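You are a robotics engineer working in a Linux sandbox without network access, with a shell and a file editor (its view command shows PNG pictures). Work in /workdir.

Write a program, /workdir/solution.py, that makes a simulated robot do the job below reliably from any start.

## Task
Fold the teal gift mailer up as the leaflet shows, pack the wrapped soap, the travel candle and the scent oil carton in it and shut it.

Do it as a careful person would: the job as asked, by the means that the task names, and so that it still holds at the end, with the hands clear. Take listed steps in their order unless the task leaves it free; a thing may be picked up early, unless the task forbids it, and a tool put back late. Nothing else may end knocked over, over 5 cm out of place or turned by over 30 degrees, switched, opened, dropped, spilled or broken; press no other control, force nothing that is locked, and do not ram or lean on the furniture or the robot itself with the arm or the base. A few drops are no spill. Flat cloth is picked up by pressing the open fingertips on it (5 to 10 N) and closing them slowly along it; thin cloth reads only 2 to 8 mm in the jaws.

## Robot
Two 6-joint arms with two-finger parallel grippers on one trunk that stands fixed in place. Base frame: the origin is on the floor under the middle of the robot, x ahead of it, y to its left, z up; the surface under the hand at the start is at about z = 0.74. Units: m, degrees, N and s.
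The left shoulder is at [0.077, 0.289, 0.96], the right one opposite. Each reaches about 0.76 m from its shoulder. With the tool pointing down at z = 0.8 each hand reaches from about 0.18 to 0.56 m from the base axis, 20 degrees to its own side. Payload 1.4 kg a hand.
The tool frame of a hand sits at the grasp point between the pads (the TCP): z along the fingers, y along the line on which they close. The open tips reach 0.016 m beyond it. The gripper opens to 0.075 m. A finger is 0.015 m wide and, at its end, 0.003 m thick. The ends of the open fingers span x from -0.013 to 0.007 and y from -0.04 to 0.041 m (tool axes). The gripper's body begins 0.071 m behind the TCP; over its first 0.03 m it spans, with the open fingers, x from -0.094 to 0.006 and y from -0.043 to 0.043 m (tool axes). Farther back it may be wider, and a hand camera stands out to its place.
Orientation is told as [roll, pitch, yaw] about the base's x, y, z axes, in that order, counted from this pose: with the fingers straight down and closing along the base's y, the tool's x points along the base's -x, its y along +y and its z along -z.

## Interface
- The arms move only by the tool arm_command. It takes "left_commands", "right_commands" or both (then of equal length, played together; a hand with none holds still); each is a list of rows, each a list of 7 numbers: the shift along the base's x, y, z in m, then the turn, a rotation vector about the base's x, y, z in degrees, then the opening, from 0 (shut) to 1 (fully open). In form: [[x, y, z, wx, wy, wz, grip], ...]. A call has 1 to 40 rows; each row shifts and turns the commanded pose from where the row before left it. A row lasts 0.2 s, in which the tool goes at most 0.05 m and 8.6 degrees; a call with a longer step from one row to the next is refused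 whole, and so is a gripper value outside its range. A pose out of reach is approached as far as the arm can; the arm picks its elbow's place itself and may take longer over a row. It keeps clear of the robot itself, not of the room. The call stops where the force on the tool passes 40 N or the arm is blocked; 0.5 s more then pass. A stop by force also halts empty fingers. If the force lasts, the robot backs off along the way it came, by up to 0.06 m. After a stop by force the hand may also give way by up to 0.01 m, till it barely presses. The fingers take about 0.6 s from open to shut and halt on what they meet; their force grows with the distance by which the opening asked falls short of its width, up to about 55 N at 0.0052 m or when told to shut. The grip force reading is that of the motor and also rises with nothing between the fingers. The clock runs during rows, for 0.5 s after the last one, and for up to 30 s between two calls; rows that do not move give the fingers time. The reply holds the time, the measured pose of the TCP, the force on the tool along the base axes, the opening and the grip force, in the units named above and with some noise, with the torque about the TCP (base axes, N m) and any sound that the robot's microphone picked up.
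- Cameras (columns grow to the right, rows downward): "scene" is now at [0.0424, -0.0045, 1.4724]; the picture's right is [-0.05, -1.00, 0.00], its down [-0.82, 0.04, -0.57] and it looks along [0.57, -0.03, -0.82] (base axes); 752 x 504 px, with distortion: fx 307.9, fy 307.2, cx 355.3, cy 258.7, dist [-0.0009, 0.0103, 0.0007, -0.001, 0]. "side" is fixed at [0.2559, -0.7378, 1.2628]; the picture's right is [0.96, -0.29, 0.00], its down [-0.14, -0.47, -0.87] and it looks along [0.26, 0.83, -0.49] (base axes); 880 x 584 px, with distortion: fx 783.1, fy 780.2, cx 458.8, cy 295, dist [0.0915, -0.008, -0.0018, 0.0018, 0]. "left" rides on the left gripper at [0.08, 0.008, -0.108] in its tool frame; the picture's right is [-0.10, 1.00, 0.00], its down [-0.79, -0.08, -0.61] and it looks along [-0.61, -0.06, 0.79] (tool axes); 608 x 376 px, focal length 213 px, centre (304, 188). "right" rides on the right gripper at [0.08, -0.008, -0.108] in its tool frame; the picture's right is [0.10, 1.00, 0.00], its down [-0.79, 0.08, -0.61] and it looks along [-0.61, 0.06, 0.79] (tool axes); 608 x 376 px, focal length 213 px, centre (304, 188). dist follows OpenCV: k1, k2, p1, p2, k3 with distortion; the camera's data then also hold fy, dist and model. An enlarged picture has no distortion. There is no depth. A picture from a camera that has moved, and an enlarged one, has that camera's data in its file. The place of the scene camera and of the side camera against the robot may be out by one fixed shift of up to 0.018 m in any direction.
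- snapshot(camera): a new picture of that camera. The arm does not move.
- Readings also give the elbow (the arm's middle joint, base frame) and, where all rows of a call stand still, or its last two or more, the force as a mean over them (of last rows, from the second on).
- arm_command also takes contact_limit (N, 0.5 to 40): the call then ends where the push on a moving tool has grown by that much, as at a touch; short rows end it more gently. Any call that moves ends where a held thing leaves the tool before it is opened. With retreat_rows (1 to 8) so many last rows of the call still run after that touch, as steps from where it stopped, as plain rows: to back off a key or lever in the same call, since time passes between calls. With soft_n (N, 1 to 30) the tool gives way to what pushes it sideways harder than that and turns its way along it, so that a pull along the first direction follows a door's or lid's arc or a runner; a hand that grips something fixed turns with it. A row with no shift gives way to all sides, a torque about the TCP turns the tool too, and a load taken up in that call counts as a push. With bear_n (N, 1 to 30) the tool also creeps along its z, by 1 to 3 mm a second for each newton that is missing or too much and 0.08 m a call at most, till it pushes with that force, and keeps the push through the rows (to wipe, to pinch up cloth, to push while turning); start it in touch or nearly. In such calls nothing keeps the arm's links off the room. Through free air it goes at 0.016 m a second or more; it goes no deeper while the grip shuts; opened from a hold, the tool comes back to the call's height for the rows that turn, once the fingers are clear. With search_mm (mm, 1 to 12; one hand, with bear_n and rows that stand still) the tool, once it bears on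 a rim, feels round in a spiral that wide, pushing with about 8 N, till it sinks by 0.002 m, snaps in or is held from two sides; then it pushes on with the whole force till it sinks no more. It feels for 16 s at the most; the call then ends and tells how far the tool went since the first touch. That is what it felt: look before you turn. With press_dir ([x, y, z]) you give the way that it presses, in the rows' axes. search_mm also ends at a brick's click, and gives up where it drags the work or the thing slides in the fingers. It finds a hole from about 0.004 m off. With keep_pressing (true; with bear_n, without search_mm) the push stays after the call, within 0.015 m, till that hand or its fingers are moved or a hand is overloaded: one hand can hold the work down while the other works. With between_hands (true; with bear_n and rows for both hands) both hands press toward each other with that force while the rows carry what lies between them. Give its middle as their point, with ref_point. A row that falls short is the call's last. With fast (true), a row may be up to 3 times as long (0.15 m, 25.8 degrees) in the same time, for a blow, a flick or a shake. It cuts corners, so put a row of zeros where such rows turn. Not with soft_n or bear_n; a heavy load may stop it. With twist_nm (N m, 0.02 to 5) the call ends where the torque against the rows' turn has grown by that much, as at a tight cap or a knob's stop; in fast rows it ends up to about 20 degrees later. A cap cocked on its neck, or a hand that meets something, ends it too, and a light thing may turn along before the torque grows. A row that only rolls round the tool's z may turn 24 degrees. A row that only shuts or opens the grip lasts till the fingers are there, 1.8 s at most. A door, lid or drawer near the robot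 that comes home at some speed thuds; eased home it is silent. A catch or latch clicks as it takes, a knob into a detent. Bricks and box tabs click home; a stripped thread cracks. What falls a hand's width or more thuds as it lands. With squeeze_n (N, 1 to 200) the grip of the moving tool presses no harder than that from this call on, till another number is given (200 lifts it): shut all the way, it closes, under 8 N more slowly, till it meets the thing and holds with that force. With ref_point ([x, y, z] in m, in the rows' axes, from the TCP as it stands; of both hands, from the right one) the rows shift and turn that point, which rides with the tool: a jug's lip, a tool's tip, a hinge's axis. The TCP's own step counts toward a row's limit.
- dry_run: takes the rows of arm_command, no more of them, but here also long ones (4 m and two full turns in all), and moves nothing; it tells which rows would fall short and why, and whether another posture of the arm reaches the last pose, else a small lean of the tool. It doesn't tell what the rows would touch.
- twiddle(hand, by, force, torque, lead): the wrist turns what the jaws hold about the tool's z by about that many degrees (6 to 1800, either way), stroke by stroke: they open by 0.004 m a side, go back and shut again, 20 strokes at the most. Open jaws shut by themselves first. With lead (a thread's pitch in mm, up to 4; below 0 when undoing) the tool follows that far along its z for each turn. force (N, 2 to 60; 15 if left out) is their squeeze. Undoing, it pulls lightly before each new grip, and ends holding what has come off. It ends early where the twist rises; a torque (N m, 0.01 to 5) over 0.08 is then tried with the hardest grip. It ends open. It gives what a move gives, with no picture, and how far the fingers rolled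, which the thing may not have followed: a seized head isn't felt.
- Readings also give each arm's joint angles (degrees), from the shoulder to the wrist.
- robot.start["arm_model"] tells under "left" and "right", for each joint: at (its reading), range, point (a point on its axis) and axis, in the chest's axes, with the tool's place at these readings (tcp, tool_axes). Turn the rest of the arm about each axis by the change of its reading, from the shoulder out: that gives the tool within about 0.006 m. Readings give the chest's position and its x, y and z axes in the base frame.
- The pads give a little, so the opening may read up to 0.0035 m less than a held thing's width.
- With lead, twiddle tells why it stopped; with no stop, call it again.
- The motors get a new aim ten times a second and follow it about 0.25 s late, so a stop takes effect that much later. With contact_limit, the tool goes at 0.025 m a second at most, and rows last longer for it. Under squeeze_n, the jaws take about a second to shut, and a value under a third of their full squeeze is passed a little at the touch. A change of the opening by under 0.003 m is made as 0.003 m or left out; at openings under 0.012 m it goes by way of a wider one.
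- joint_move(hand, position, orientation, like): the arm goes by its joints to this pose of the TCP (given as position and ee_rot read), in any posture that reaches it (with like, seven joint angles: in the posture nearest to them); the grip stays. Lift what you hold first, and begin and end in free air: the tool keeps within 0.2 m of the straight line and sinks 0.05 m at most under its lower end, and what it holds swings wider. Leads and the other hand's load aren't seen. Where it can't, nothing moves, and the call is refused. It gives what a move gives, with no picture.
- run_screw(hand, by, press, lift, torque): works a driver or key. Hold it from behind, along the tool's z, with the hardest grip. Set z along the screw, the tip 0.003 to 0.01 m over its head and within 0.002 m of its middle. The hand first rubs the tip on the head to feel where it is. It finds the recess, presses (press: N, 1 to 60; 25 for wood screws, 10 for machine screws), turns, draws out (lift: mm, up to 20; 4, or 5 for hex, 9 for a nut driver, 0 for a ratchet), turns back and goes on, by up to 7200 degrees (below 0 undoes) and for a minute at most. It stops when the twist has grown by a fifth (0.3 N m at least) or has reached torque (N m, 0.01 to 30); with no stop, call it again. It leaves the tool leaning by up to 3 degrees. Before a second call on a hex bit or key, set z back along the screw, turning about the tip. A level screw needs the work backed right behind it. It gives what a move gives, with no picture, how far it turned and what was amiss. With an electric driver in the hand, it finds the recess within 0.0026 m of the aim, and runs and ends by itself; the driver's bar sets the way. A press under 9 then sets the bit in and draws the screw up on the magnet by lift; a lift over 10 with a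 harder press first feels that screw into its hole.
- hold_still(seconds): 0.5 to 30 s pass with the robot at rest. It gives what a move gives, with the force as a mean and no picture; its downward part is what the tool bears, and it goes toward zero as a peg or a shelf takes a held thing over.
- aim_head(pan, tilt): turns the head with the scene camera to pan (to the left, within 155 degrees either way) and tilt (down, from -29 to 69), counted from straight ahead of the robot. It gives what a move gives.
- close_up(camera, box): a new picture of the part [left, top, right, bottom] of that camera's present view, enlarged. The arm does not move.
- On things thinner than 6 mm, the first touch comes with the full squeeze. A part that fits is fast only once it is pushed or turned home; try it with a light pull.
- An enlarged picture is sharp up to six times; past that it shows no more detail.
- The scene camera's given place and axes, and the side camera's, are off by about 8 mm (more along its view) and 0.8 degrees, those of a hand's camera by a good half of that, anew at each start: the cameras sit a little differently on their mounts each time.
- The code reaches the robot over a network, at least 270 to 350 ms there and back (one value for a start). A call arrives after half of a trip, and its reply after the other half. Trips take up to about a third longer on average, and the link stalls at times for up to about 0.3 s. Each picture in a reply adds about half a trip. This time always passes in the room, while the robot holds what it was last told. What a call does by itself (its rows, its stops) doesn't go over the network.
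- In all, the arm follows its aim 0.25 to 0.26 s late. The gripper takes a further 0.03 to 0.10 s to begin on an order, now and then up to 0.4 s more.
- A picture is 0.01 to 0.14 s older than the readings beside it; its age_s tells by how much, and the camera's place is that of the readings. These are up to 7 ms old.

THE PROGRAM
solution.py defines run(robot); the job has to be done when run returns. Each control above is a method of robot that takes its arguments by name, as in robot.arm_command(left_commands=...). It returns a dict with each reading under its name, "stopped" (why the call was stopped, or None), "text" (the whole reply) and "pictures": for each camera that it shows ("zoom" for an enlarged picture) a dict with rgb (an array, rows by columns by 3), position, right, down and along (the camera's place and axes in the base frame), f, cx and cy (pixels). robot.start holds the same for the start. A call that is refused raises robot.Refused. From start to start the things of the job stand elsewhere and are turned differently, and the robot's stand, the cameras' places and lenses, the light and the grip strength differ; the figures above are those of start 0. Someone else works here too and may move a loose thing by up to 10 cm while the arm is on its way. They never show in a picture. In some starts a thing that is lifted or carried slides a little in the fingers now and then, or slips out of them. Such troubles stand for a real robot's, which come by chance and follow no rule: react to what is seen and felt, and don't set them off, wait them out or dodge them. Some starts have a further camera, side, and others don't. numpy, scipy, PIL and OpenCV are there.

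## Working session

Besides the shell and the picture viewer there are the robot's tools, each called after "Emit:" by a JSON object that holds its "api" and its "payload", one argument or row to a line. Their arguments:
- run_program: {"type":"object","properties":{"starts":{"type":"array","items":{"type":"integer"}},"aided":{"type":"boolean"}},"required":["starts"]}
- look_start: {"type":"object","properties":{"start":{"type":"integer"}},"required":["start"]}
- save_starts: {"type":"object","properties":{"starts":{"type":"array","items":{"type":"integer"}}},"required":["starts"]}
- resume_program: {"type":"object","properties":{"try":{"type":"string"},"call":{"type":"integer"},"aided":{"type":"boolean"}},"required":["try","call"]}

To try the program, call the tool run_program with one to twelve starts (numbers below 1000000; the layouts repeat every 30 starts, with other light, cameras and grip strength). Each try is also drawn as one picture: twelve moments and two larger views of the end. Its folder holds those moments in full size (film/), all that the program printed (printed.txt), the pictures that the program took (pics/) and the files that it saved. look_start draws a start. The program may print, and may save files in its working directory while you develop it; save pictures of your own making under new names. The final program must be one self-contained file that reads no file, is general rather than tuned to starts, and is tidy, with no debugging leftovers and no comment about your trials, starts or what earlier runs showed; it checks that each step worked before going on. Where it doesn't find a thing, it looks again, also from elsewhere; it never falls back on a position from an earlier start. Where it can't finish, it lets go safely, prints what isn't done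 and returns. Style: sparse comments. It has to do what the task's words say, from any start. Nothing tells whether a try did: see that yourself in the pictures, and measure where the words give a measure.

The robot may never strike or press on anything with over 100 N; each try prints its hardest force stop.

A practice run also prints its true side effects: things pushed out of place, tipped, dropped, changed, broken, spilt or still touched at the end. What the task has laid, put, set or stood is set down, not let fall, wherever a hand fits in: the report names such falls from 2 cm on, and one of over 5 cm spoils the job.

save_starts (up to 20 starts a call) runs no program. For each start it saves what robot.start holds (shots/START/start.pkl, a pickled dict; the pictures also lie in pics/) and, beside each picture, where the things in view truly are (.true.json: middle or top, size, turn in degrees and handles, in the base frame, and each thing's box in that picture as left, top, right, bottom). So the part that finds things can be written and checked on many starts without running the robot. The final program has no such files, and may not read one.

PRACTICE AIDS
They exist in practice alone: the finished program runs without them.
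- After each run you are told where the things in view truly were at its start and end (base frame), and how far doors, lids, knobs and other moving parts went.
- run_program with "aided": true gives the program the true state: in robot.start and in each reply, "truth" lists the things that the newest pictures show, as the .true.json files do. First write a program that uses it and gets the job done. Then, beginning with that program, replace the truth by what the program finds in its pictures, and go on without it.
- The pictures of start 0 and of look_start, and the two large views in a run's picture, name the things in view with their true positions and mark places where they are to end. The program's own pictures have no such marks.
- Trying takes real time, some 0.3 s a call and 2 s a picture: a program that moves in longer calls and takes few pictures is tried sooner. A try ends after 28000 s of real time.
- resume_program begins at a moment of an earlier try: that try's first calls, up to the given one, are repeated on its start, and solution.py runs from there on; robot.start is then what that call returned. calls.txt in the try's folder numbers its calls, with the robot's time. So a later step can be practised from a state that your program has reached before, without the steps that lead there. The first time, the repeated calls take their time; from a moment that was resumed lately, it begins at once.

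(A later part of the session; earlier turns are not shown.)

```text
  landed -1.3 l:[-10.  89.  61.] F[ 0.9 -0.8 -1.5] | lid=-15 Rwi=38 |  
  bearing l:[-9. 90. 62.] F[ -0.5   0.2 -15.8] |  |  
  peak r:[ 73. -49. 104.] F[ 0.1 -1.1  0.1] l:[-9. 90. 61.] F[ -0.4   0.1 -16.2] | lid=-23 Rwi=172 | [423. 121.   2.] 
  look 450 [424.7 135.9   1.4] 0.71/233 Lwi=10 Rwi=91 | off [ 1.7 14.9 -0.6] Lwi 10!=7
== fold_wing1 call 450 t=1046
  landed 1.2 r:[-10. -89.  59.] F[ 0.1 -0.  -0.4] | lid=-16 Rwi=92 |  
  bearing r:[ -9. -87.  60.] F[ -1.1  -1.5 -14.5] |  |  
  peak l:[ 74.  51. 104.] F[ 2.8 -1.3 -1.7] r:[ -9. -87.  61.] F[ -0.9  -1.3 -14.8] | lid=-25 Lwi=172 Rin=96 | [423. 120.   2.] 
  look 475 [424.7 135.2   1.4] 0.74/238 Lwi=92 | off [ 1.7 15.2 -0.6] 
== crease_lid1 call 475 t=1091
  landed 0.7 r:[-10. -89.  60.] F[ 0.3  0.3 -0.8] | lid=-15 Lwi=93 |  
  bearing r:[-10. -88.  60.] F[ -1.   -1.2 -20. ] |  |  
  look 500 [425.8 136.9   1.8] 0.67/164 lid=47 tuck=57 | off [ 1.8 14.9 -0.2] lid 47!=42 tuck 57!=65
  lid 43.5 67.4
== tuck_in1 call 504 t=1147
  landed -0.3 r:[-11. -90.  60.] F[ 0.9  1.1 -1.8] | back=91 lid=42 |  
  bearing r:[-11. -89.  60.] F[ -0.6  -0.8 -20.8] |  |  
  over (72, 4, 14) l:[-43. -18.  68.] F[-2.4  1.6 -0.2] r:[-11. -89.  61.] F[ -0.5  -0.8 -20.9] | back=89 lid=81 tuck=97 | [424. 122.   2.] 
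  over (75, 4.5, -10) l:[-42. -17.  74.] F[-1.4  1.  -0.9] r:[-11. -89.  61.] F[ -0.5  -0.8 -20.9] | lid=83 tuck=96 | [424. 122.   2.] 
  pressed -0.3 l:[-42. -19.  64.] F[ -1.1  -0.2 -16.9] r:[-10. -89.  61.] F[ -0.7  -0.9 -20.7] | back=91 lid=91 tuck=88 | [424. 122.   2.] 
  look 530 [425.8 136.9   1.6] 0.57/133 lid=90 tuck=88 | off [ 1.8 14.9 -0.4] back 88!=91
  lid 91.7 88
The mailer is folded, packed and shut.
== end call 534 t=1202
END front=89 back=91 lid=91 tuck=88 Lfrea=90 Lbaea=90 Lou=90 Lto=81 Lin=98 Lwi=93 Rfrea=90 Rbaea=90 Rou=90 Rto=84 Rin=96 Rwi=92

start 72: the program ran to its end; ended at 1153 s after 542 calls; force stops 0; side effects: none; picture: runs/081_start72/film.png
truly, at the start (base frame, m): teal gift mailer middle [0.502, 0.259, 0.741], turned -84.0 degrees; wrapped soap middle [0.529, -0.028, 0.759], turned -139.0 degrees; teal gift mailer inside top [0.506, 0.259, 0.743], turned -84.0 degrees; travel candle middle [0.581, -0.102, 0.761], turned -142.0 degrees; scent oil carton middle [0.639, -0.164, 0.761], turned -147.0 degrees; teal gift mailer front wall middle [0.421, 0.251, 0.741], turned to 0.0 degrees (shut 90.0, open 0.0); teal gift mailer right front ear middle [0.433, 0.138, 0.741], turned to -0.0 degrees (shut 90.0, open 0.0); teal gift mailer left front ear middle [0.412, 0.364, 0.741], turned to -0.0 degrees (shut 90.0, open 0.0); teal gift mailer right outer wall middle [0.514, 0.138, 0.741], turned to -0.0 degrees (shut 90.0, open 0.0); teal gift mailer right wall top middle [0.517, 0.108, 0.741], turned to 0.0 degrees (shut 90.0, open 0.0); teal gift mailer left outer wall middle [0.491, 0.379, 0.741], turned to -0.0 degrees (shut 90.0, open 0.0); teal gift mailer right inner wall middle [0.52, 0.077, 0.741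], turned to 0.0 degrees (shut 90.0, open 0.0); teal gift mailer left wall top middle [0.488, 0.41, 0.741], turned to 0.0 degrees (shut 90.0, open 0.0); teal gift mailer back wall middle [0.584, 0.267, 0.741], turned to -0.0 degrees (shut 90.0, open 0.0); teal gift mailer left inner wall middle [0.485, 0.44, 0.741], turned to 0.0 degrees (shut 90.0, open 0.0); teal gift mailer right back ear middle [0.593, 0.153, 0.741], turned to 0.0 degrees (shut 90.0, open 0.0)
truly, at the end (base frame, m): teal gift mailer middle [0.42, 0.127, 0.741], turned -88.0 degrees; wrapped soap middle [0.426, 0.077, 0.753], turned -173.0 degrees; teal gift mailer inside top [0.424, 0.127, 0.743], turned -88.0 degrees; travel candle middle [0.433, 0.133, 0.755], turned -158.0 degrees; scent oil carton middle [0.408, 0.178, 0.755], turned -171.0 degrees; teal gift mailer left front ear middle [0.386, 0.216, 0.768], turned to 89.5 degrees (shut 90.0, open 0.0); teal gift mailer left wall top middle [0.417, 0.217, 0.796], turned to 92.6 degrees (shut 90.0, open 0.0); teal gift mailer left outer wall middle [0.417, 0.22, 0.769], turned to 89.5 degrees (shut 90.0, open 0.0); teal gift mailer left inner wall middle [0.417, 0.213, 0.769], turned to 86.7 degrees (shut 90.0, open 0.0); teal gift mailer left lid wing middle [0.418, 0.209, 0.774], turned to 89.6 degrees (shut 90.0, open 0.0); teal gift mailer left back ear middle [0.447, 0.218, 0.767], turned to 89.5 degrees (shut 90.0, open 0.0); teal gift mailer front wall middle [0.366, 0.125, 0.769], turned to 89.2 degrees (shut 90.0, open 0.0); teal gift mailer tuck flap middle [0.369, 0.125, 0.768], turned to 88.2 degrees (shut 90.0, open 0.0); teal gift mailer lid middle [0.421, 0.127, 0.794], turned to 91.3 degrees (shut 90.0, open 0.0); teal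 gift mailer back wall middle [0.474, 0.129, 0.769], turned to 91.2 degrees (shut 90.0, open 0.0)
truly, parts that move: teal gift mailer front wall turns from 90 (shut) to 0 (open) degrees: 0 at the start, 0 to 150.6 on the way, 89.2 at the end; teal gift mailer right front ear turns from 90 (shut) to 0 (open) degrees: -0 at the start, -40.4 to 170 on the way, 89.5 at the end; teal gift mailer left front ear turns from 90 (shut) to 0 (open) degrees: -0 at the start, -40.4 to 153 on the way, 89.5 at the end; teal gift mailer right outer wall turns from 90 (shut) to 0 (open) degrees: -0 at the start, -0.1 to 90.6 on the way, 89.5 at the end; teal gift mailer right wall top turns from 90 (shut) to 0 (open) degrees: 0 at the start, 0 to 96.4 on the way, 82.6 at the end; teal gift mailer left outer wall turns from 90 (shut) to 0 (open) degrees: -0 at the start, -0.5 to 90.5 on the way, 89.5 at the end; teal gift mailer right inner wall turns from 90 (shut) to 0 (open) degrees: 0 at the start, -0.1 to 110.2 on the way, 96.6 at the end; teal gift mailer left wall top turns from 90 (shut) to 0 (open) degrees: 0 at the start, 0 to 98.2 on the way, 92.6 at the end
call 416 t=930
  landed 4.9 r:[-11. -85.  62.] F[ 0.1 -0.2 -0.3] | back=89 lid=-14 Lto=93 Rwi=92 |  
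  landed 2.3 r:[-11. -88.  61.] F[-0.  -0.7  0.2] |  |  
  landed -0.9 r:[-12. -91.  60.] F[ 0.3 -0.3 -0.1] |  |  
  bearing r:[-12. -93.  60.] F[ -0.6  -0.8 -15.1] |  |  
  peak l:[ 74.  51. 107.] F[ 0.3 -1.6 -0.8] r:[ -58. -132.    2.] F[-1.6 -2.6 -3.4] | lid=-7 Lwi=55 | [425.  88.  -6.] 
  look 444 [399.8 100.4   6.3] 0.75/237 lid=-6 Lwi=31 | off [-2.2  5.4 -0.7] lid -6!=-9 Lto 80!=93 Lin 100!=87
== slide1 call 444 t=976
   route [399.8 100.4   6.3] [420. 140.   2.] 3
  look 453 [417.2 132.6   2.6] 0.69/218  | off [-1.8  5.6 -0.4] lid -6!=-10 Lto 80!=93 Lin 100!=87
== fold_wing2 call 453 t=996
  landed 3.0 r:[-11. -87.  62.] F[ 0.2  0.4 -0.8] | back=91 lid=-10 Lwi=29 Rwi=88 |  
  landed 2.1 r:[-12. -88.  62.] F[ 0.2  0.1 -0.4] |  |  
  landed 0.5 r:[-11. -90.  61.] F[ 0.1 -0.2 -0.1] |  |  
  bearing r:[-10. -89.  64.] F[ -0.5  -0.7 -15.5] |  |  
  peak l:[ 68.  50. 107.] F[ 0.5  0.3 -1. ] r:[ -9. -89.  62.] F[ -0.4  -0.7 -15.6] | lid=-21 Lwi=169 | [419. 127.   3.] 
  look 478 [417.1 132.4   2.7] 0.71/226 lid=-13 Lwi=89 | off [-1.9  5.4 -0.3] Lto 80!=93 Lin 100!=87
== crease_lid1 call 478 t=1040
  landed 1.5 r:[-11. -89.  59.] F[ 0.1  0.1 -0.4] | back=89 lid=-14 Lwi=90 |  
  bearing r:[-10. -88.  61.] F[ -0.6  -0.5 -20.6] |  |  
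  look 505 [417.1 132.7   2.8] 0.64/158 lid=46 tuck=58 | off [-1.9  5.7 -0.2] lid 46!=42 tuck 58!=64 Lto 80!=93 Lin 100!=87
  lid 43.0 66.7
== tuck_in1 call 509 t=1095
  landed 1.6 r:[-12. -88.  60.] F[ 0.6  0.5 -0.9] | back=91 lid=42 |  
  bearing r:[-11. -88.  61.] F[ -0.8  -0.7 -20.4] |  |  
  ! 528 arm_command stopped in row 7 (left hand): the held thing left the tool; the commanded pose is now the measured one []
  over (72, 4, 14) l:[-47. -17.  67.] F[-0.4 -0.2 -2.2] r:[ -76. -146.    0.] F[ -0.2   0.9 -14.5] | lid=83 tuck=96 | [420. 127.   2.] 
  over (75, 4.5, -10) l:[-46. -16.  74.] F[-0.6  0.3 -1.6] r:[ -76. -146.    0.] F[ -0.2   0.9 -14.7] | lid=84 tuck=95 | [420. 127.   2.] 
  pressed 0.1 l:[-46. -17.  64.] F[ -0.7  -1.  -17.8] r:[ -76. -146.    0.] F[ -0.2   0.9 -14.6] | lid=91 tuck=88 | [420. 127.   2.] 
  look 538 [418.3 132.4   1.7] 0.50/117 lid=90 tuck=88 | off [-1.7  5.4 -0.3] back 88!=91 Lto 80!=93 Lin 100!=87
  lid 86.2 88
The mailer is folded, packed and shut.
== end call 542 t=1152
END front=89 back=91 lid=91 tuck=88 Lfrea=90 Lbaea=90 Lou=90 Lto=93 Lin=87 Lwi=90 Rfrea=90 Rbaea=90 Rou=90 Rto=83 Rin=97 Rwi=89

start 64: the program ran to its end; ended at 1100 s after 492 calls; force stops 0; side effects: none; picture: runs/081_start64/film.png
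truly, at the start (base frame, m): teal gift mailer middle [0.416, 0.211, 0.741], turned -66.0 degrees; wrapped soap middle [0.48, -0.061, 0.759], turned -161.0 degrees; teal gift mailer inside top [0.42, 0.212, 0.743], turned -66.0 degrees; travel candle middle [0.502, -0.149, 0.761], turned -164.0 degrees; scent oil carton middle [0.533, -0.228, 0.761], turned -169.0 degrees; teal gift mailer front wall middle [0.342, 0.177, 0.741], turned to 0.0 degrees (shut 90.0, open 0.0); teal gift mailer left front ear middle [0.296, 0.281, 0.741], turned to -0.0 degrees (shut 90.0, open 0.0); teal gift mailer left outer wall middle [0.366, 0.321, 0.741], turned to -0.0 degrees (shut 90.0, open 0.0); teal gift mailer right front ear middle [0.39, 0.074, 0.741], turned to -0.0 degrees (shut 90.0, open 0.0); teal gift mailer left wall top middle [0.354, 0.349, 0.741], turned to 0.0 degrees (shut 90.0, open 0.0); teal gift mailer back wall middle [0.491, 0.244, 0.741], turned to -0.0 degrees (shut 90.0, open 0.0); teal gift mailer right outer wall middle [0.466, 0.1, 0.741], turned to -0.0 degrees (shut 90.0, open 0.0); teal gift mailer left back ear middle [0.442, 0.347, 0.741], turned to 0.0 degrees (shut 90.0, open 0.0); teal gift mailer left inner wall middle [0.341, 0.376, 0.741], turned to 0.0 degrees (shut 90.0, open 0.0); teal gift mailer right wall top middle [0.479, 0.072, 0.741], turned to 0.0 degrees (shut 90.0, open 0.0); teal gift mailer right back ear middle [0.536, 0.14, 0.741], turned to 0.0 degrees (shut 90.0, open 0.0)
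truly, at the end (base frame, m): teal gift mailer middle [0.428, 0.133, 0.741], turned -93.0 degrees; wrapped soap middle [0.421, 0.082, 0.753], turned 178.0 degrees; teal gift mailer inside top [0.432, 0.133, 0.743], turned -93.0 degrees; travel candle middle [0.442, 0.14, 0.755], turned 175.0 degrees; scent oil carton middle [0.422, 0.184, 0.755], turned 179.0 degrees; teal gift mailer left front ear middle [0.402, 0.224, 0.768], turned to 89.5 degrees (shut 90.0, open 0.0); teal gift mailer left wall top middle [0.432, 0.223, 0.797], turned to 78.2 degrees (shut 90.0, open 0.0); teal gift mailer left outer wall middle [0.432, 0.226, 0.769], turned to 89.6 degrees (shut 90.0, open 0.0); teal gift mailer left inner wall middle [0.432, 0.219, 0.771], turned to 100.9 degrees (shut 90.0, open 0.0); teal gift mailer left lid wing middle [0.432, 0.213, 0.774], turned to 96.3 degrees (shut 90.0, open 0.0); teal gift mailer left back ear middle [0.462, 0.222, 0.767], turned to 89.5 degrees (shut 90.0, open 0.0); teal gift mailer front wall middle [0.374, 0.135, 0.769], turned to 89.2 degrees (shut 90.0, open 0.0); teal gift mailer tuck flap middle [0.377, 0.135, 0.768], turned to 88.2 degrees (shut 90.0, open 0.0); teal gift mailer lid middle [0.429, 0.133, 0.794], turned to 91.3 degrees (shut 90.0, open 0.0); teal gift mailer back wall middle [0.481, 0.131, 0.769], turned to 91.2 degrees (shut 90.0, open 0.0); gift goods board middle [0.506, -0.148, 0.744], turned -164.0 degrees
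truly, parts that move: teal gift mailer front wall turns from 90 (shut) to 0 (open) degrees: 0 at the start, 0 to 152.3 on the way, 89.2 at the end; teal gift mailer left front ear turns from 90 (shut) to 0 (open) degrees: -0 at the start, -47 to 154 on the way, 89.5 at the end; teal gift mailer left outer wall turns from 90 (shut) to 0 (open) degrees: -0 at the start, -0.3 to 90.5 on the way, 89.6 at the end; teal gift mailer right front ear turns from 90 (shut) to 0 (open) degrees: -0 at the start, -47 to 167.7 on the way, 89.5 at the end; teal gift mailer left wall top turns from 90 (shut) to 0 (open) degrees: 0 at the start, 0 to 98.2 on the way, 78.2 at the end; teal gift mailer back wall turns from 90 (shut) to 0 (open) degrees: -0 at the start, -0 to 149.4 on the way, 91.2 at the end; teal gift mailer right outer wall turns from 90 (shut) to 0 (open) degrees: -0 at the start, -0.1 to 90.5 on the way, 89.6 at the end; teal gift mailer left back ear turns from 90 (shut) to 0 (open) degrees: 0 at the start, -28.7 to 171.9 on the way, 89.5 at the end
.3  0.9] | back=89 lid=-16 tuck=66 | [421. 138.   2.] 
  look 355 [422.  155.5   1.4] 0.77/250 lid=-14 tuck=65 | off [ 0.  18.5  0.4] 
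== fold_wing-1 call 355 t=848
  landed -0.3 l:[-12.  90.  61.] F[ 1.1 -1.3 -2.2] | lid=-15 tuck=66 |  
  bearing l:[-11.  91.  62.] F[ -0.1  -0.3 -16.8] |  |  
  peak r:[ 74. -48. 108.] F[ 1.4 -0.1 -1. ] l:[-11.  90.  61.] F[ -0.2  -0.2 -16.5] | lid=-22 Rwi=172 | [422. 138.   1.] 
  look 386 [422.3 156.    1.5] 0.73/261 Rwi=93 | off [ 0.3 19.   0.5] 
== fold_wing1 call 386 t=900
  landed 2.1 r:[-12. -88.  61.] F[ 0.7  0.5 -1.3] | lid=-15 Rwi=95 |  
  landed 0.5 r:[-13. -90.  61.] F[ 0.7  0.5 -1.3] |  |  
  bearing r:[-11. -88.  61.] F[ -0.5  -1.2 -15.3] |  |  
  peak l:[ 73.  52. 103.] F[ 1.7 -1.1 -1.4] r:[-12. -90.  61.] F[  0.1  -0.3 -16.5] | lid=-23 Lwi=153 | [428. 134.  -2.] 
  look 412 [428.  152.4  -2. ] 0.63/221 Lwi=84 | off [-0.  18.4  0. ] 
== fold_wing2 call 412 t=948
  landed 1.5 r:[-11. -88.  61.] F[ 0.9  0.9 -1.6] | lid=-15 Lwi=84 |  
  bearing r:[-10. -87.  62.] F[ -0.4  -0.8 -15.6] |  |  
  peak l:[ 73.  51. 104.] F[ 2.1 -0.9 -1.3] r:[-10. -87.  61.] F[ -0.4  -0.9 -15.5] | lid=-25 Lwi=172 | [428. 134.  -2.] 
  look 429 [428.2 152.3  -2. ] 0.66/231 Lwi=96 | off [ 0.2 18.3 -0. ] 
== crease_lid1 call 429 t=983
  landed 1.5 r:[-12. -89.  60.] F[ 0.6  0.7 -1.2] | lid=-15 Lwi=96 |  
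  bearing r:[-13. -86.  60.] F[ -1.   -1.7 -19.6] |  |  
  look 454 [428.2 152.   -2.1] 0.52/121 lid=47 tuck=58 | off [ 0.2 18.  -0.1] lid 47!=42 tuck 58!=65
  lid 44.0 65.9
== tuck_in1 call 458 t=1039
  landed 1.7 r:[-12. -88.  61.] F[ 0.6  0.7 -1.5] | back=91 lid=42 |  
  bearing r:[-12. -87.  60.] F[ -0.9  -1.5 -19.9] |  |  
  over (72, 4, 14) l:[-44. -19.  68.] F[-1.9  1.1 -0.7] r:[-12. -87.  61.] F[ -0.9  -1.5 -19.8] | back=89 lid=82 tuck=97 | [428. 133.  -2.] 
  over (75, 4.5, -10) l:[-44. -18.  74.] F[-1.3  1.  -0.2] r:[-12. -87.  61.] F[ -0.9  -1.5 -19.8] | lid=83 tuck=96 | [428. 133.  -2.] 
  pressed 0.1 l:[-43. -19.  64.] F[ -1.1  -0.3 -16.7] r:[-12. -87.  61.] F[ -1.   -1.6 -19.8] | back=91 lid=91 tuck=88 | [428. 133.  -2.] 
  look 486 [428.  151.3  -2.6] 0.34/81 lid=90 tuck=88 | off [-0.  18.3  0.4] back 88!=91
  look 488 [428.  151.3  -2.6] 0.51/119 lid=37 tuck=79 | off [-0.  18.3  0.4] back 88!=91 lid 37!=91 tuck 79!=88
  lid 89.4 92
The mailer is folded, packed and shut.
== end call 492 t=1099
END front=89 back=91 lid=91 tuck=88 Lfrea=90 Lbaea=90 Lou=90 Lto=78 Lin=101 Lwi=96 Rfrea=90 Rbaea=90 Rou=90 Rto=79 Rin=100 Rwi=94

start 85: the program ran to its end; ended at 1072 s after 501 calls; force stops 0; side effects: none; picture: runs/081_start85/film.png
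truly, at the start (base frame, m): teal gift mailer middle [0.447, 0.223, 0.741], turned -99.0 degrees; wrapped soap middle [0.528, -0.04, 0.759], turned -153.0 degrees; teal gift mailer inside top [0.451, 0.222, 0.743], turned -99.0 degrees; travel candle middle [0.562, -0.124, 0.761], turned -156.0 degrees; scent oil carton middle [0.603, -0.198, 0.761], turned -161.0 degrees; teal gift mailer right front ear middle [0.351, 0.123, 0.741], turned to -0.0 degrees (shut 90.0, open 0.0); teal gift mailer front wall middle [0.367, 0.235, 0.741], turned to 0.0 degrees (shut 90.0, open 0.0); teal gift mailer right outer wall middle [0.429, 0.103, 0.741], turned to -0.0 degrees (shut 90.0, open 0.0); teal gift mailer right wall top middle [0.425, 0.073, 0.741], turned to 0.0 degrees (shut 90.0, open 0.0); teal gift mailer right inner wall middle [0.42, 0.043, 0.741], turned to 0.0 degrees (shut 90.0, open 0.0); teal gift mailer right back ear middle [0.51, 0.099, 0.741], turned to 0.0 degrees (shut 90.0, open 0.0); teal gift mailer left front ear middle [0.385, 0.347, 0.741], turned to -0.0 degrees (shut 90.0, open 0.0); teal gift mailer back wall middle [0.528, 0.211, 0.741], turned to -0.0 degrees (shut 90.0, open 0.0); teal gift mailer left outer wall middle [0.465, 0.343, 0.741], turned to -0.0 degrees (shut 90.0, open 0.0); teal gift mailer left wall top middle [0.47, 0.373, 0.741], turned to 0.0 degrees (shut 90.0, open 0.0); teal gift mailer right lid wing middle [0.593, 0.098, 0.741], turned to 0.0 degrees (shut 90.0, open 0.0)
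truly, at the end (base frame, m): teal gift mailer middle [0.415, 0.091, 0.741], turned -98.0 degrees; wrapped soap middle [0.404, 0.044, 0.753], turned 171.0 degrees; teal gift mailer inside top [0.419, 0.09, 0.743], turned -98.0 degrees; travel candle middle [0.432, 0.101, 0.755], turned -175.0 degrees; scent oil carton middle [0.419, 0.144, 0.755], turned 172.0 degrees; teal gift mailer left front ear middle [0.397, 0.185, 0.768], turned to 89.5 degrees (shut 90.0, open 0.0); teal gift mailer left wall top middle [0.428, 0.18, 0.797], turned to 88.2 degrees (shut 90.0, open 0.0); teal gift mailer left outer wall middle [0.428, 0.184, 0.769], turned to 89.5 degrees (shut 90.0, open 0.0); teal gift mailer left inner wall middle [0.427, 0.177, 0.77], turned to 91.0 degrees (shut 90.0, open 0.0); teal gift mailer left lid wing middle [0.427, 0.17, 0.774], turned to 94.9 degrees (shut 90.0, open 0.0); teal gift mailer left back ear middle [0.457, 0.176, 0.767], turned to 89.5 degrees (shut 90.0, open 0.0); teal gift mailer front wall middle [0.361, 0.098, 0.769], turned to 89.3 degrees (shut 90.0, open 0.0); teal gift mailer tuck flap middle [0.364, 0.098, 0.768], turned to 88.1 degrees (shut 90.0, open 0.0); teal gift mailer lid middle [0.416, 0.091, 0.794], turned to 91.4 degrees (shut 90.0, open 0.0)
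truly, parts that move: teal gift mailer right front ear turns from 90 (shut) to 0 (open) degrees: -0 at the start, -35.3 to 161.3 on the way, 89.5 at the end; teal gift mailer front wall turns from 90 (shut) to 0 (open) degrees: 0 at the start, 0 to 149.2 on the way, 89.3 at the end; teal gift mailer right outer wall turns from 90 (shut) to 0 (open) degrees: -0 at the start, -0.1 to 90.5 on the way, 89.5 at the end; teal gift mailer right wall top turns from 90 (shut) to 0 (open) degrees: 0 at the start, 0 to 95.1 on the way, 87.3 at the end; teal gift mailer right inner wall turns from 90 (shut) to 0 (open) degrees: 0 at the start, 0 to 111.4 on the way, 91.9 at the end; teal gift mailer right back ear turns from 90 (shut) to 0 (open) degrees: 0 at the start, -27.8 to 164.3 on the way, 89.5 at the end; teal gift mailer left front ear turns from 90 (shut) to 0 (open) degrees: -0 at the start, -35.3 to 153.2 on the way, 89.5 at the end; teal gift mailer back wall turns from 90 (shut) to 0 (open) degrees: -0 at the start, -0 to 149.1 on the way, 91.1 at the end
ak r:[ 76. -49. 105.] F[ 1.7  0.6 -1. ] l:[-10.  91.  62.] F[ -0.3   1.1 -16.2] | lid=-26 Rwi=172 | [405.  97.   0.] 
  look 382 [408.8  79.9  -1. ] 0.69/221 Rwi=91 | off [  2.8 -16.1   0. ] Lto 80!=88 Lin 100!=91 Lwi 10!=7
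== fold_wing1 call 382 t=867
  landed -1.6 r:[-11. -92.  60.] F[ 0.9  1.3 -2.1] | lid=-17 Rwi=92 |  
  bearing r:[ -9. -90.  62.] F[ -0.1   0.3 -16.7] |  |  
  peak l:[ 76.  51. 102.] F[-2.2  1.8  0.8] r:[-10. -90.  61.] F[ -0.1   0.2 -16.6] | back=89 lid=-18 Lwi=37 | [414.  94.  -6.] 
  look 409 [417.2  78.   -6. ] 0.76/242 Lwi=45 | off [  3.2 -17.    0. ] Lto 80!=88 Lin 100!=91
== fold_wing2 call 409 t=913
  landed 2.1 r:[-11. -88.  60.] F[ 0.7  0.6 -1.2] | lid=-17 Lwi=44 |  
  landed 0.3 r:[-12. -90.  60.] F[ 0.4  0.2 -0.8] |  |  
  bearing r:[-11. -88.  62.] F[ -0.3  -0.8 -15.8] |  |  
  peak l:[ 74.  50. 104.] F[ 1.  -1.6 -1.3] r:[-11. -88.  61.] F[ -0.3  -0.8 -15.7] | lid=-26 Lwi=172 | [415.  95.  -6.] 
  look 434 [417.7  78.   -6.2] 0.74/238 Lwi=94 | off [  2.7 -17.   -0.2] Lto 80!=88 Lin 100!=91
== crease_lid1 call 434 t=956
   posture (28, -30) -0.2
  landed 2.1 r:[-12. -88.  60.] F[ 0.3  0.2 -0.8] | lid=-17 Lwi=95 |  
  landed 1.9 r:[-11. -88.  60.] F[ 0.3 -0.  -0.4] |  |  
  bearing r:[-11. -88.  61.] F[ -0.8  -1.5 -19.9] | Rou=90 Rto=80 Rin=99 |  
  look 461 [416.9  75.   -7.2] 0.62/147 lid=49 tuck=56 | off [  2.9 -17.   -0.2] lid 49!=43 tuck 56!=66 Lto 80!=88 Lin 100!=91
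  lid 45.5 66.6
== tuck_in1 call 465 t=1012
   posture (28, -30) -1.9
  landed 0.7 r:[-12. -89.  59.] F[ 0.1  0.3 -0.7] | back=91 lid=43 Rto=87 Rin=92 |  
  bearing r:[-13. -89.  58.] F[ -1.4  -2.1 -19. ] |  |  
  over (72, 4, 14) l:[-41. -19.  68.] F[-2.3  1.3  0.8] r:[-12. -89.  63.] F[ -1.1  -1.5 -20.1] | front=90 back=88 lid=82 tuck=96 | [415.  91.  -8.] 
  over (75, 4.5, -10) l:[-40. -18.  74.] F[-1.1  0.5 -0.8] r:[-12. -89.  63.] F[ -1.1  -1.5 -20.1] | lid=84 tuck=95 | [415.  91.  -8.] 
  pressed -0.0 l:[-39. -19.  64.] F[ -1.2  -0.3 -16.7] r:[-12. -89.  63.] F[ -1.1  -1.5 -20.1] | back=91 lid=92 tuck=88 | [415.  91.  -8.] 
  look 495 [417.9  74.2  -8.2] 0.40/104 lid=90 tuck=88 | off [  2.9 -16.8  -0.2] Lto 80!=88 Lin 100!=91
  look 497 [417.9  74.1  -8.2] 0.54/104 lid=37 tuck=-5 | off [  2.9 -16.9  -0.2] lid 37!=91 tuck -5!=88 Lto 80!=88 Lin 100!=91
  lid 90.5 88
The mailer is folded, packed and shut.
== end call 501 t=1072
END front=89 back=91 lid=91 tuck=88 Lfrea=90 Lbaea=90 Lou=90 Lto=88 Lin=91 Lwi=95 Rfrea=90 Rbaea=90 Rou=90 Rto=87 Rin=92 Rwi=92

start 84: the program ran to its end; ended at 1180 s after 537 calls; force stops 3, the hardest at 44 N; side effects: none; picture: runs/081_start84/film.png
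truly, at the start (base frame, m): teal gift mailer middle [0.406, 0.238, 0.741], turned -116.0 degrees; wrapped soap middle [0.376, -0.257, 0.759], turned -26.0 degrees; teal gift mailer inside top [0.41, 0.236, 0.743], turned -116.0 degrees; travel candle middle [0.423, -0.18, 0.761], turned -29.0 degrees; scent oil carton middle [0.458, -0.103, 0.761], turned -34.0 degrees; teal gift mailer right front ear middle [0.285, 0.171, 0.741], turned to -0.0 degrees (shut 90.0, open 0.0); teal gift mailer right wall top middle [0.34, 0.101, 0.741], turned to 0.0 degrees (shut 90.0, open 0.0); teal gift mailer right outer wall middle [0.353, 0.129, 0.741], turned to -0.0 degrees (shut 90.0, open 0.0); teal gift mailer right inner wall middle [0.327, 0.074, 0.741], turned to 0.0 degrees (shut 90.0, open 0.0); gift goods board middle [0.42, -0.178, 0.744], turned -29.0 degrees; teal gift mailer right back ear middle [0.429, 0.101, 0.741], turned to 0.0 degrees (shut 90.0, open 0.0); teal gift mailer front wall middle [0.333, 0.273, 0.741], turned to 0.0 degrees (shut 90.0, open 0.0); teal gift mailer back wall middle [0.48, 0.202, 0.741], turned to -0.0 degrees (shut 90.0, open 0.0); teal gift mailer right lid wing middle [0.508, 0.075, 0.741], turned to 0.0 degrees (shut 90.0, open 0.0); teal gift mailer lid middle [0.552, 0.167, 0.741], turned to -0.0 degrees (shut 90.0, open 0.0); teal gift mailer left front ear middle [0.384, 0.375, 0.741], turned to -0.0 degrees (shut 90.0, open 0.0)
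truly, at the end (base frame, m): teal gift mailer middle [0.419, 0.082, 0.741], turned -94.0 degrees; wrapped soap middle [0.411, 0.04, 0.753], turned 0.0 degrees; teal gift mailer inside top [0.423, 0.082, 0.743], turned -94.0 degrees; travel candle middle [0.436, 0.094, 0.755], turned -48.0 degrees; scent oil carton middle [0.419, 0.137, 0.755], turned -3.0 degrees; gift goods board middle [0.42, -0.18, 0.744], turned -29.0 degrees; teal gift mailer left front ear middle [0.394, 0.174, 0.768], turned to 89.5 degrees (shut 90.0, open 0.0); teal gift mailer left wall top middle [0.425, 0.172, 0.797], turned to 78.9 degrees (shut 90.0, open 0.0); teal gift mailer left outer wall middle [0.425, 0.175, 0.769], turned to 89.6 degrees (shut 90.0, open 0.0); teal gift mailer left inner wall middle [0.424, 0.168, 0.771], turned to 100.3 degrees (shut 90.0, open 0.0); teal gift mailer left lid wing middle [0.425, 0.164, 0.774], turned to 88.9 degrees (shut 90.0, open 0.0); teal gift mailer left back ear middle [0.455, 0.17, 0.767], turned to 89.5 degrees (shut 90.0, open 0.0); teal gift mailer front wall middle [0.364, 0.086, 0.769], turned to 89.3 degrees (shut 90.0, open 0.0); teal gift mailer tuck flap middle [0.368, 0.085, 0.768], turned to 88.2 degrees (shut 90.0, open 0.0); teal gift mailer lid middle [0.419, 0.082, 0.794], turned to 91.3 degrees (shut 90.0, open 0.0); teal gift mailer right wall top middle [0.413, -0.008, 0.797], turned to 81.5 degrees (shut 90.0, open 0.0)
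truly, parts that move: teal gift mailer right front ear turns from 90 (shut) to 0 (open) degrees: -0 at the start, -39.1 to 172 on the way, 89.7 at the end; teal gift mailer right wall top turns from 90 (shut) to 0 (open) degrees: 0 at the start, -0.1 to 94.1 on the way, 81.5 at the end; teal gift mailer right outer wall turns from 90 (shut) to 0 (open) degrees: -0 at the start, -0.1 to 90.5 on the way, 89.6 at the end; teal gift mailer right inner wall turns from 90 (shut) to 0 (open) degrees: 0 at the start, 0 to 110.6 on the way, 97.7 at the end; teal gift mailer right back ear turns from 90 (shut) to 0 (open) degrees: 0 at the start, -32.8 to 165.2 on the way, 89.5 at the end; teal gift mailer front wall turns from 90 (shut) to 0 (open) degrees: 0 at the start, 0 to 150.3 on the way, 89.3 at the end; teal gift mailer back wall turns from 90 (shut) to 0 (open) degrees: -0 at the start, -0 to 150.4 on the way, 91.1 at the end; teal gift mailer right lid wing turns from 90 (shut) to 0 (open) degrees: 0 at the start, 0 to 172 on the way, 91.9 at the end
0.9] 0.65/209 lid=-13 tuck=63 Lwi=9 | off [ -1.4 -13.9   0.1] 
== fold_wing-1 call 396 t=940
  landed -1.1 l:[-11.  89.  61.] F[ 0.9 -0.7 -2. ] |  |  
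  bearing l:[-9. 90. 62.] F[ -0.2   0.  -16.4] |  |  
  peak r:[ 72. -49. 104.] F[-1.  -1.5  0.5] l:[-9. 90. 61.] F[ -0.3  -0.  -16.3] | lid=-21 Rwi=24 | [412.  80.  -2.] 
  look 426 [411.2  65.7  -1.8] 0.71/228 Rwi=37 | off [ -1.8 -14.3   0.2] 
== fold_wing-2 call 426 t=987
  landed 0.7 l:[-10.  91.  60.] F[ 1.  -1.  -2.5] | lid=-15 Rwi=37 |  
  bearing l:[-9. 91. 61.] F[ -0.4   0.  -16.1] |  |  
  peak r:[ 73. -49. 107.] F[ 1.4  0.3 -0.2] l:[-9. 91. 61.] F[ -0.5   0.1 -15.8] | lid=-22 Rwi=172 | [413.  80.  -2.] 
  look 449 [411.6  65.2  -1.8] 0.66/211 Rwi=92 | off [ -1.4 -14.8   0.2] Lwi 11!=7
== fold_wing1 call 449 t=1027
  landed 1.5 r:[-11. -89.  60.] F[ 0.3  0.6 -1. ] | lid=-15 Rwi=92 |  
  bearing r:[-11. -86.  60.] F[ -1.4  -2.  -13.8] |  |  
  peak l:[ 74.  52. 104.] F[ 1.6 -0.5 -0.9] r:[-11. -88.  61.] F[ -1.   -1.2 -14.6] | lid=-24 Lwi=162 | [416.  77.  -4.] 
  look 473 [414.4  62.8  -3.6] 0.64/206 Lwi=86 | off [ -1.6 -14.2   0.4] 
== crease_lid1 call 473 t=1068
   posture (28, -30) 0.4
  landed 2.3 r:[-10. -88.  61.] F[ 0.3  0.5 -0.9] | lid=-15 Lwi=86 |  
  landed 0.9 r:[-10. -89.  60.] F[-0.  -0.1 -0.3] |  |  
  bearing r:[-13. -86.  60.] F[ -1.6  -3.1 -17.9] |  |  
  look 500 [415.   64.2  -3.3] 0.58/142 lid=47 tuck=57 | off [ -1.  -13.8   0.7] lid 47!=42 tuck 57!=65
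  lid 44.1 67.2
== tuck_in1 call 504 t=1124
   posture (28, -30) 1.0
  landed 3.0 r:[-10. -87.  62.] F[ 0.2  0.4 -0.9] | back=91 lid=42 |  
  landed 0.5 r:[-11. -89.  61.] F[ 0.1  0.  -0.7] |  |  
  bearing r:[-14. -86.  61.] F[ -1.3  -2.8 -18.5] |  |  
  over (72, 4, 14) l:[-43. -20.  68.] F[-1.7  1.4 -0.3] r:[-14. -86.  61.] F[ -1.3  -2.7 -18.6] | back=89 lid=82 tuck=97 Lwi=89 | [417.  78.  -4.] 
  over (75, 4.5, -10) l:[-43. -19.  74.] F[-0.8  0.9 -0.9] r:[-14. -87.  61.] F[ -1.3  -2.7 -18.6] | lid=84 tuck=96 | [417.  78.  -4.] 
  pressed 0.8 l:[-42. -20.  65.] F[ -0.8  -0.2 -16.8] r:[-14. -87.  61.] F[ -1.4  -2.8 -18.5] | back=91 lid=91 tuck=88 | [417.  78.  -4.] 
  look 531 [417.1  67.5  -3.6] 0.38/89 lid=90 tuck=88 | off [ -1.9 -14.5   0.4] 
  look 533 [417.1  67.5  -3.6] 0.55/104 lid=36 | off [ -1.9 -14.5   0.4] lid 36!=91
  lid 89.7 88
The mailer is folded, packed and shut.
== end call 537 t=1180
END front=89 back=91 lid=91 tuck=88 Lfrea=90 Lbaea=90 Lou=90 Lto=79 Lin=100 Lwi=89 Rfrea=90 Rbaea=90 Rou=90 Rto=82 Rin=98 Rwi=92

start 65: the program ran to its end; ended at 1095 s after 515 calls; force stops 0; side effects: none; picture: runs/081_start65/film.png
truly, at the start (base frame, m): teal gift mailer middle [0.387, 0.163, 0.741], turned -53.0 degrees; wrapped soap middle [0.411, -0.265, 0.759], turned -11.0 degrees; teal gift mailer inside top [0.39, 0.166, 0.743], turned -53.0 degrees; travel candle middle [0.437, -0.179, 0.761], turned -14.0 degrees; scent oil carton middle [0.451, -0.095, 0.761], turned -19.0 degrees; teal gift mailer front wall middle [0.322, 0.115, 0.741], turned to 0.0 degrees (shut 90.0, open 0.0); gift goods board middle [0.433, -0.178, 0.744], turned -14.0 degrees; teal gift mailer left front ear middle [0.255, 0.206, 0.741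], turned to -0.0 degrees (shut 90.0, open 0.0); teal gift mailer left outer wall middle [0.315, 0.26, 0.741], turned to -0.0 degrees (shut 90.0, open 0.0); teal gift mailer right front ear middle [0.391, 0.024, 0.741], turned to -0.0 degrees (shut 90.0, open 0.0); teal gift mailer left wall top middle [0.296, 0.285, 0.741], turned to 0.0 degrees (shut 90.0, open 0.0); teal gift mailer right outer wall middle [0.46, 0.066, 0.741], turned to -0.0 degrees (shut 90.0, open 0.0); teal gift mailer back wall middle [0.453, 0.212, 0.741], turned to -0.0 degrees (shut 90.0, open 0.0); teal gift mailer left inner wall middle [0.278, 0.309, 0.741], turned to 0.0 degrees (shut 90.0, open 0.0); teal gift mailer left back ear middle [0.383, 0.302, 0.741], turned to 0.0 degrees (shut 90.0, open 0.0); teal gift mailer right wall top middle [0.478, 0.042, 0.741], turned to 0.0 degrees (shut 90.0, open 0.0)
truly, at the end (base frame, m): teal gift mailer middle [0.429, 0.098, 0.741], turned -91.0 degrees; wrapped soap middle [0.422, 0.056, 0.753], turned -1.0 degrees; teal gift mailer inside top [0.433, 0.098, 0.743], turned -91.0 degrees; travel candle middle [0.445, 0.11, 0.755], turned -30.0 degrees; scent oil carton middle [0.424, 0.154, 0.755], turned -1.0 degrees; gift goods board middle [0.432, -0.18, 0.744], turned -14.0 degrees; teal gift mailer left front ear middle [0.4, 0.189, 0.768], turned to 89.5 degrees (shut 90.0, open 0.0); teal gift mailer left wall top middle [0.431, 0.188, 0.797], turned to 81.5 degrees (shut 90.0, open 0.0); teal gift mailer left outer wall middle [0.431, 0.192, 0.769], turned to 89.6 degrees (shut 90.0, open 0.0); teal gift mailer left inner wall middle [0.431, 0.184, 0.771], turned to 97.7 degrees (shut 90.0, open 0.0); teal gift mailer left lid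 wing middle [0.431, 0.18, 0.774], turned to 91.5 degrees (shut 90.0, open 0.0); teal gift mailer left back ear middle [0.46, 0.188, 0.767], turned to 89.5 degrees (shut 90.0, open 0.0); teal gift mailer front wall middle [0.375, 0.099, 0.769], turned to 89.2 degrees (shut 90.0, open 0.0); teal gift mailer tuck flap middle [0.378, 0.099, 0.768], turned to 88.3 degrees (shut 90.0, open 0.0); teal gift mailer lid middle [0.43, 0.098, 0.794], turned to 91.3 degrees (shut 90.0, open 0.0)
truly, parts that move: teal gift mailer front wall turns from 90 (shut) to 0 (open) degrees: 0 at the start, 0 to 149.2 on the way, 89.2 at the end; teal gift mailer left front ear turns from 90 (shut) to 0 (open) degrees: -0 at the start, -35.8 to 151.9 on the way, 89.5 at the end; teal gift mailer left outer wall turns from 90 (shut) to 0 (open) degrees: -0 at the start, -0.3 to 91 on the way, 89.6 at the end; teal gift mailer right front ear turns from 90 (shut) to 0 (open) degrees: -0 at the start, -35.8 to 165.6 on the way, 89.5 at the end; teal gift mailer left wall top turns from 90 (shut) to 0 (open) degrees: 0 at the start, 0 to 98.2 on the way, 81.5 at the end; teal gift mailer right outer wall turns from 90 (shut) to 0 (open) degrees: -0 at the start, -0.1 to 90.9 on the way, 89.5 at the end; teal gift mailer back wall turns from 90 (shut) to 0 (open) degrees: -0 at the start, -0.1 to 148.7 on the way, 91.3 at the end; teal gift mailer left inner wall turns from 90 (shut) to 0 (open) degrees: 0 at the start, 0 to 105 on the way, 97.7 at the end
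 look 397 [452.4  93.4   0.5] 0.61/197 Lwi=9 Rwi=39 | off [22.4 -3.6  0.5] 
== fold_wing-2 call 397 t=890
  landed -2.1 l:[-11.  88.  61.] F[ 1.1 -0.7 -2.1] | back=89 lid=-16 Rwi=38 |  
  landed -1.0 l:[-11.  89.  61.] F[ 1.2 -0.5 -1.9] |  |  
  bearing l:[-10.  89.  62.] F[ -0.4   0.7 -15.7] |  |  
  peak r:[ 74. -50. 105.] F[ 2.7  1.4 -1.4] l:[-10.  89.  61.] F[ -0.3   0.6 -15.7] | back=88 lid=-25 Rwi=172 | [430.  97.   0.] 
  look 421 [452.7  93.5   0.6] 0.65/206 Rwi=90 | off [22.7 -3.5  0.6] 
== fold_wing1 call 421 t=931
  landed 2.4 r:[-12. -88.  63.] F[ 0.9  1.2 -2. ] | back=89 lid=-16 Rwi=93 |  
  landed 0.8 r:[-11. -89.  63.] F[ 0.7  1.  -1.7] |  |  
  bearing r:[-12. -84.  64.] F[ -0.7  -1.7 -14.8] |  |  
  peak l:[ 75.  52. 104.] F[ 3.2 -1.7 -2. ] r:[-12. -85.  62.] F[ -0.7  -1.5 -15. ] | lid=-26 Lwi=172 Rto=86 Rin=93 | [430.  96.   0.] 
  look 448 [452.6  92.8   0.6] 0.61/193 Lwi=90 | off [22.6 -3.2  0.6] 
== crease_lid1 call 448 t=978
  landed 3.3 r:[-12. -87.  61.] F[ 0.5  0.3 -1. ] | lid=-16 Lwi=92 |  
  landed 1.4 r:[-11. -89.  61.] F[ 0.2 -0.1 -0.2] |  |  
  bearing r:[-13. -85.  61.] F[ -1.1  -2.4 -18.7] |  |  
  look 474 [451.7  90.8  -0. ] 0.52/128 lid=47 tuck=59 | off [22.7 -3.2 -0. ] lid 47!=42 tuck 59!=66
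  lid 43.3 67.7
== tuck_in1 call 478 t=1033
  landed 2.2 r:[-13. -88.  61.] F[ 0.5  0.5 -1.1] | back=91 lid=42 Rto=88 Rin=91 |  
  landed 1.7 r:[-12. -88.  61.] F[ 0.5  0.4 -0.8] |  |  
  bearing r:[-14. -84.  60.] F[ -0.9  -2.3 -18.6] | Rto=95 Rin=86 |  
  ! 497 arm_command stopped in row 8 (left hand): the held thing left the tool; the commanded pose is now the measured one []
  over (72, 4, 14) l:[-46. -18.  66.] F[-1.3  1.  -0.7] r:[ -76. -146.    2.] F[ -0.5  -0.6 -12.1] | lid=84 tuck=95 Rto=94 | [429.  98.  -1.] 
  over (75, 4.5, -10) l:[-45. -16.  71.] F[-1.1  0.8 -0.7] r:[ -76. -146.    2.] F[ -0.5  -0.5 -12.2] | lid=86 tuck=94 | [429.  98.  -1.] 
  pressed 0.5 l:[-45. -18.  64.] F[ -0.8  -0.8 -18. ] r:[ -76. -146.    2.] F[ -0.6  -0.6 -12. ] | lid=91 tuck=88 | [429.  98.  -1.] 
  look 507 [451.2  94.5  -0.6] 0.37/89 lid=90 tuck=88 | off [22.2 -3.5  0.4] 
  look 509 [451.5  94.3  -0.4] 0.44/97 lid=38 | off [22.5 -3.7  0.6] lid 38!=91
  look 511 [451.5  94.4  -0.4] 0.40/98 tuck=60 | off [22.5 -3.6  0.6] lid 38!=91 tuck 60!=88
  lid 91.4 92
The mailer is folded, packed and shut.
== end call 515 t=1095
END front=89 back=91 lid=91 tuck=88 Lfrea=90 Lbaea=90 Lou=90 Lto=82 Lin=98 Lwi=92 Rfrea=90 Rbaea=90 Rou=90 Rto=94 Rin=86 Rwi=93

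start 62: the program ran to its end; ended at 1040 s after 471 calls; force stops 0; side effects: none; picture: runs/081_start62/film.png
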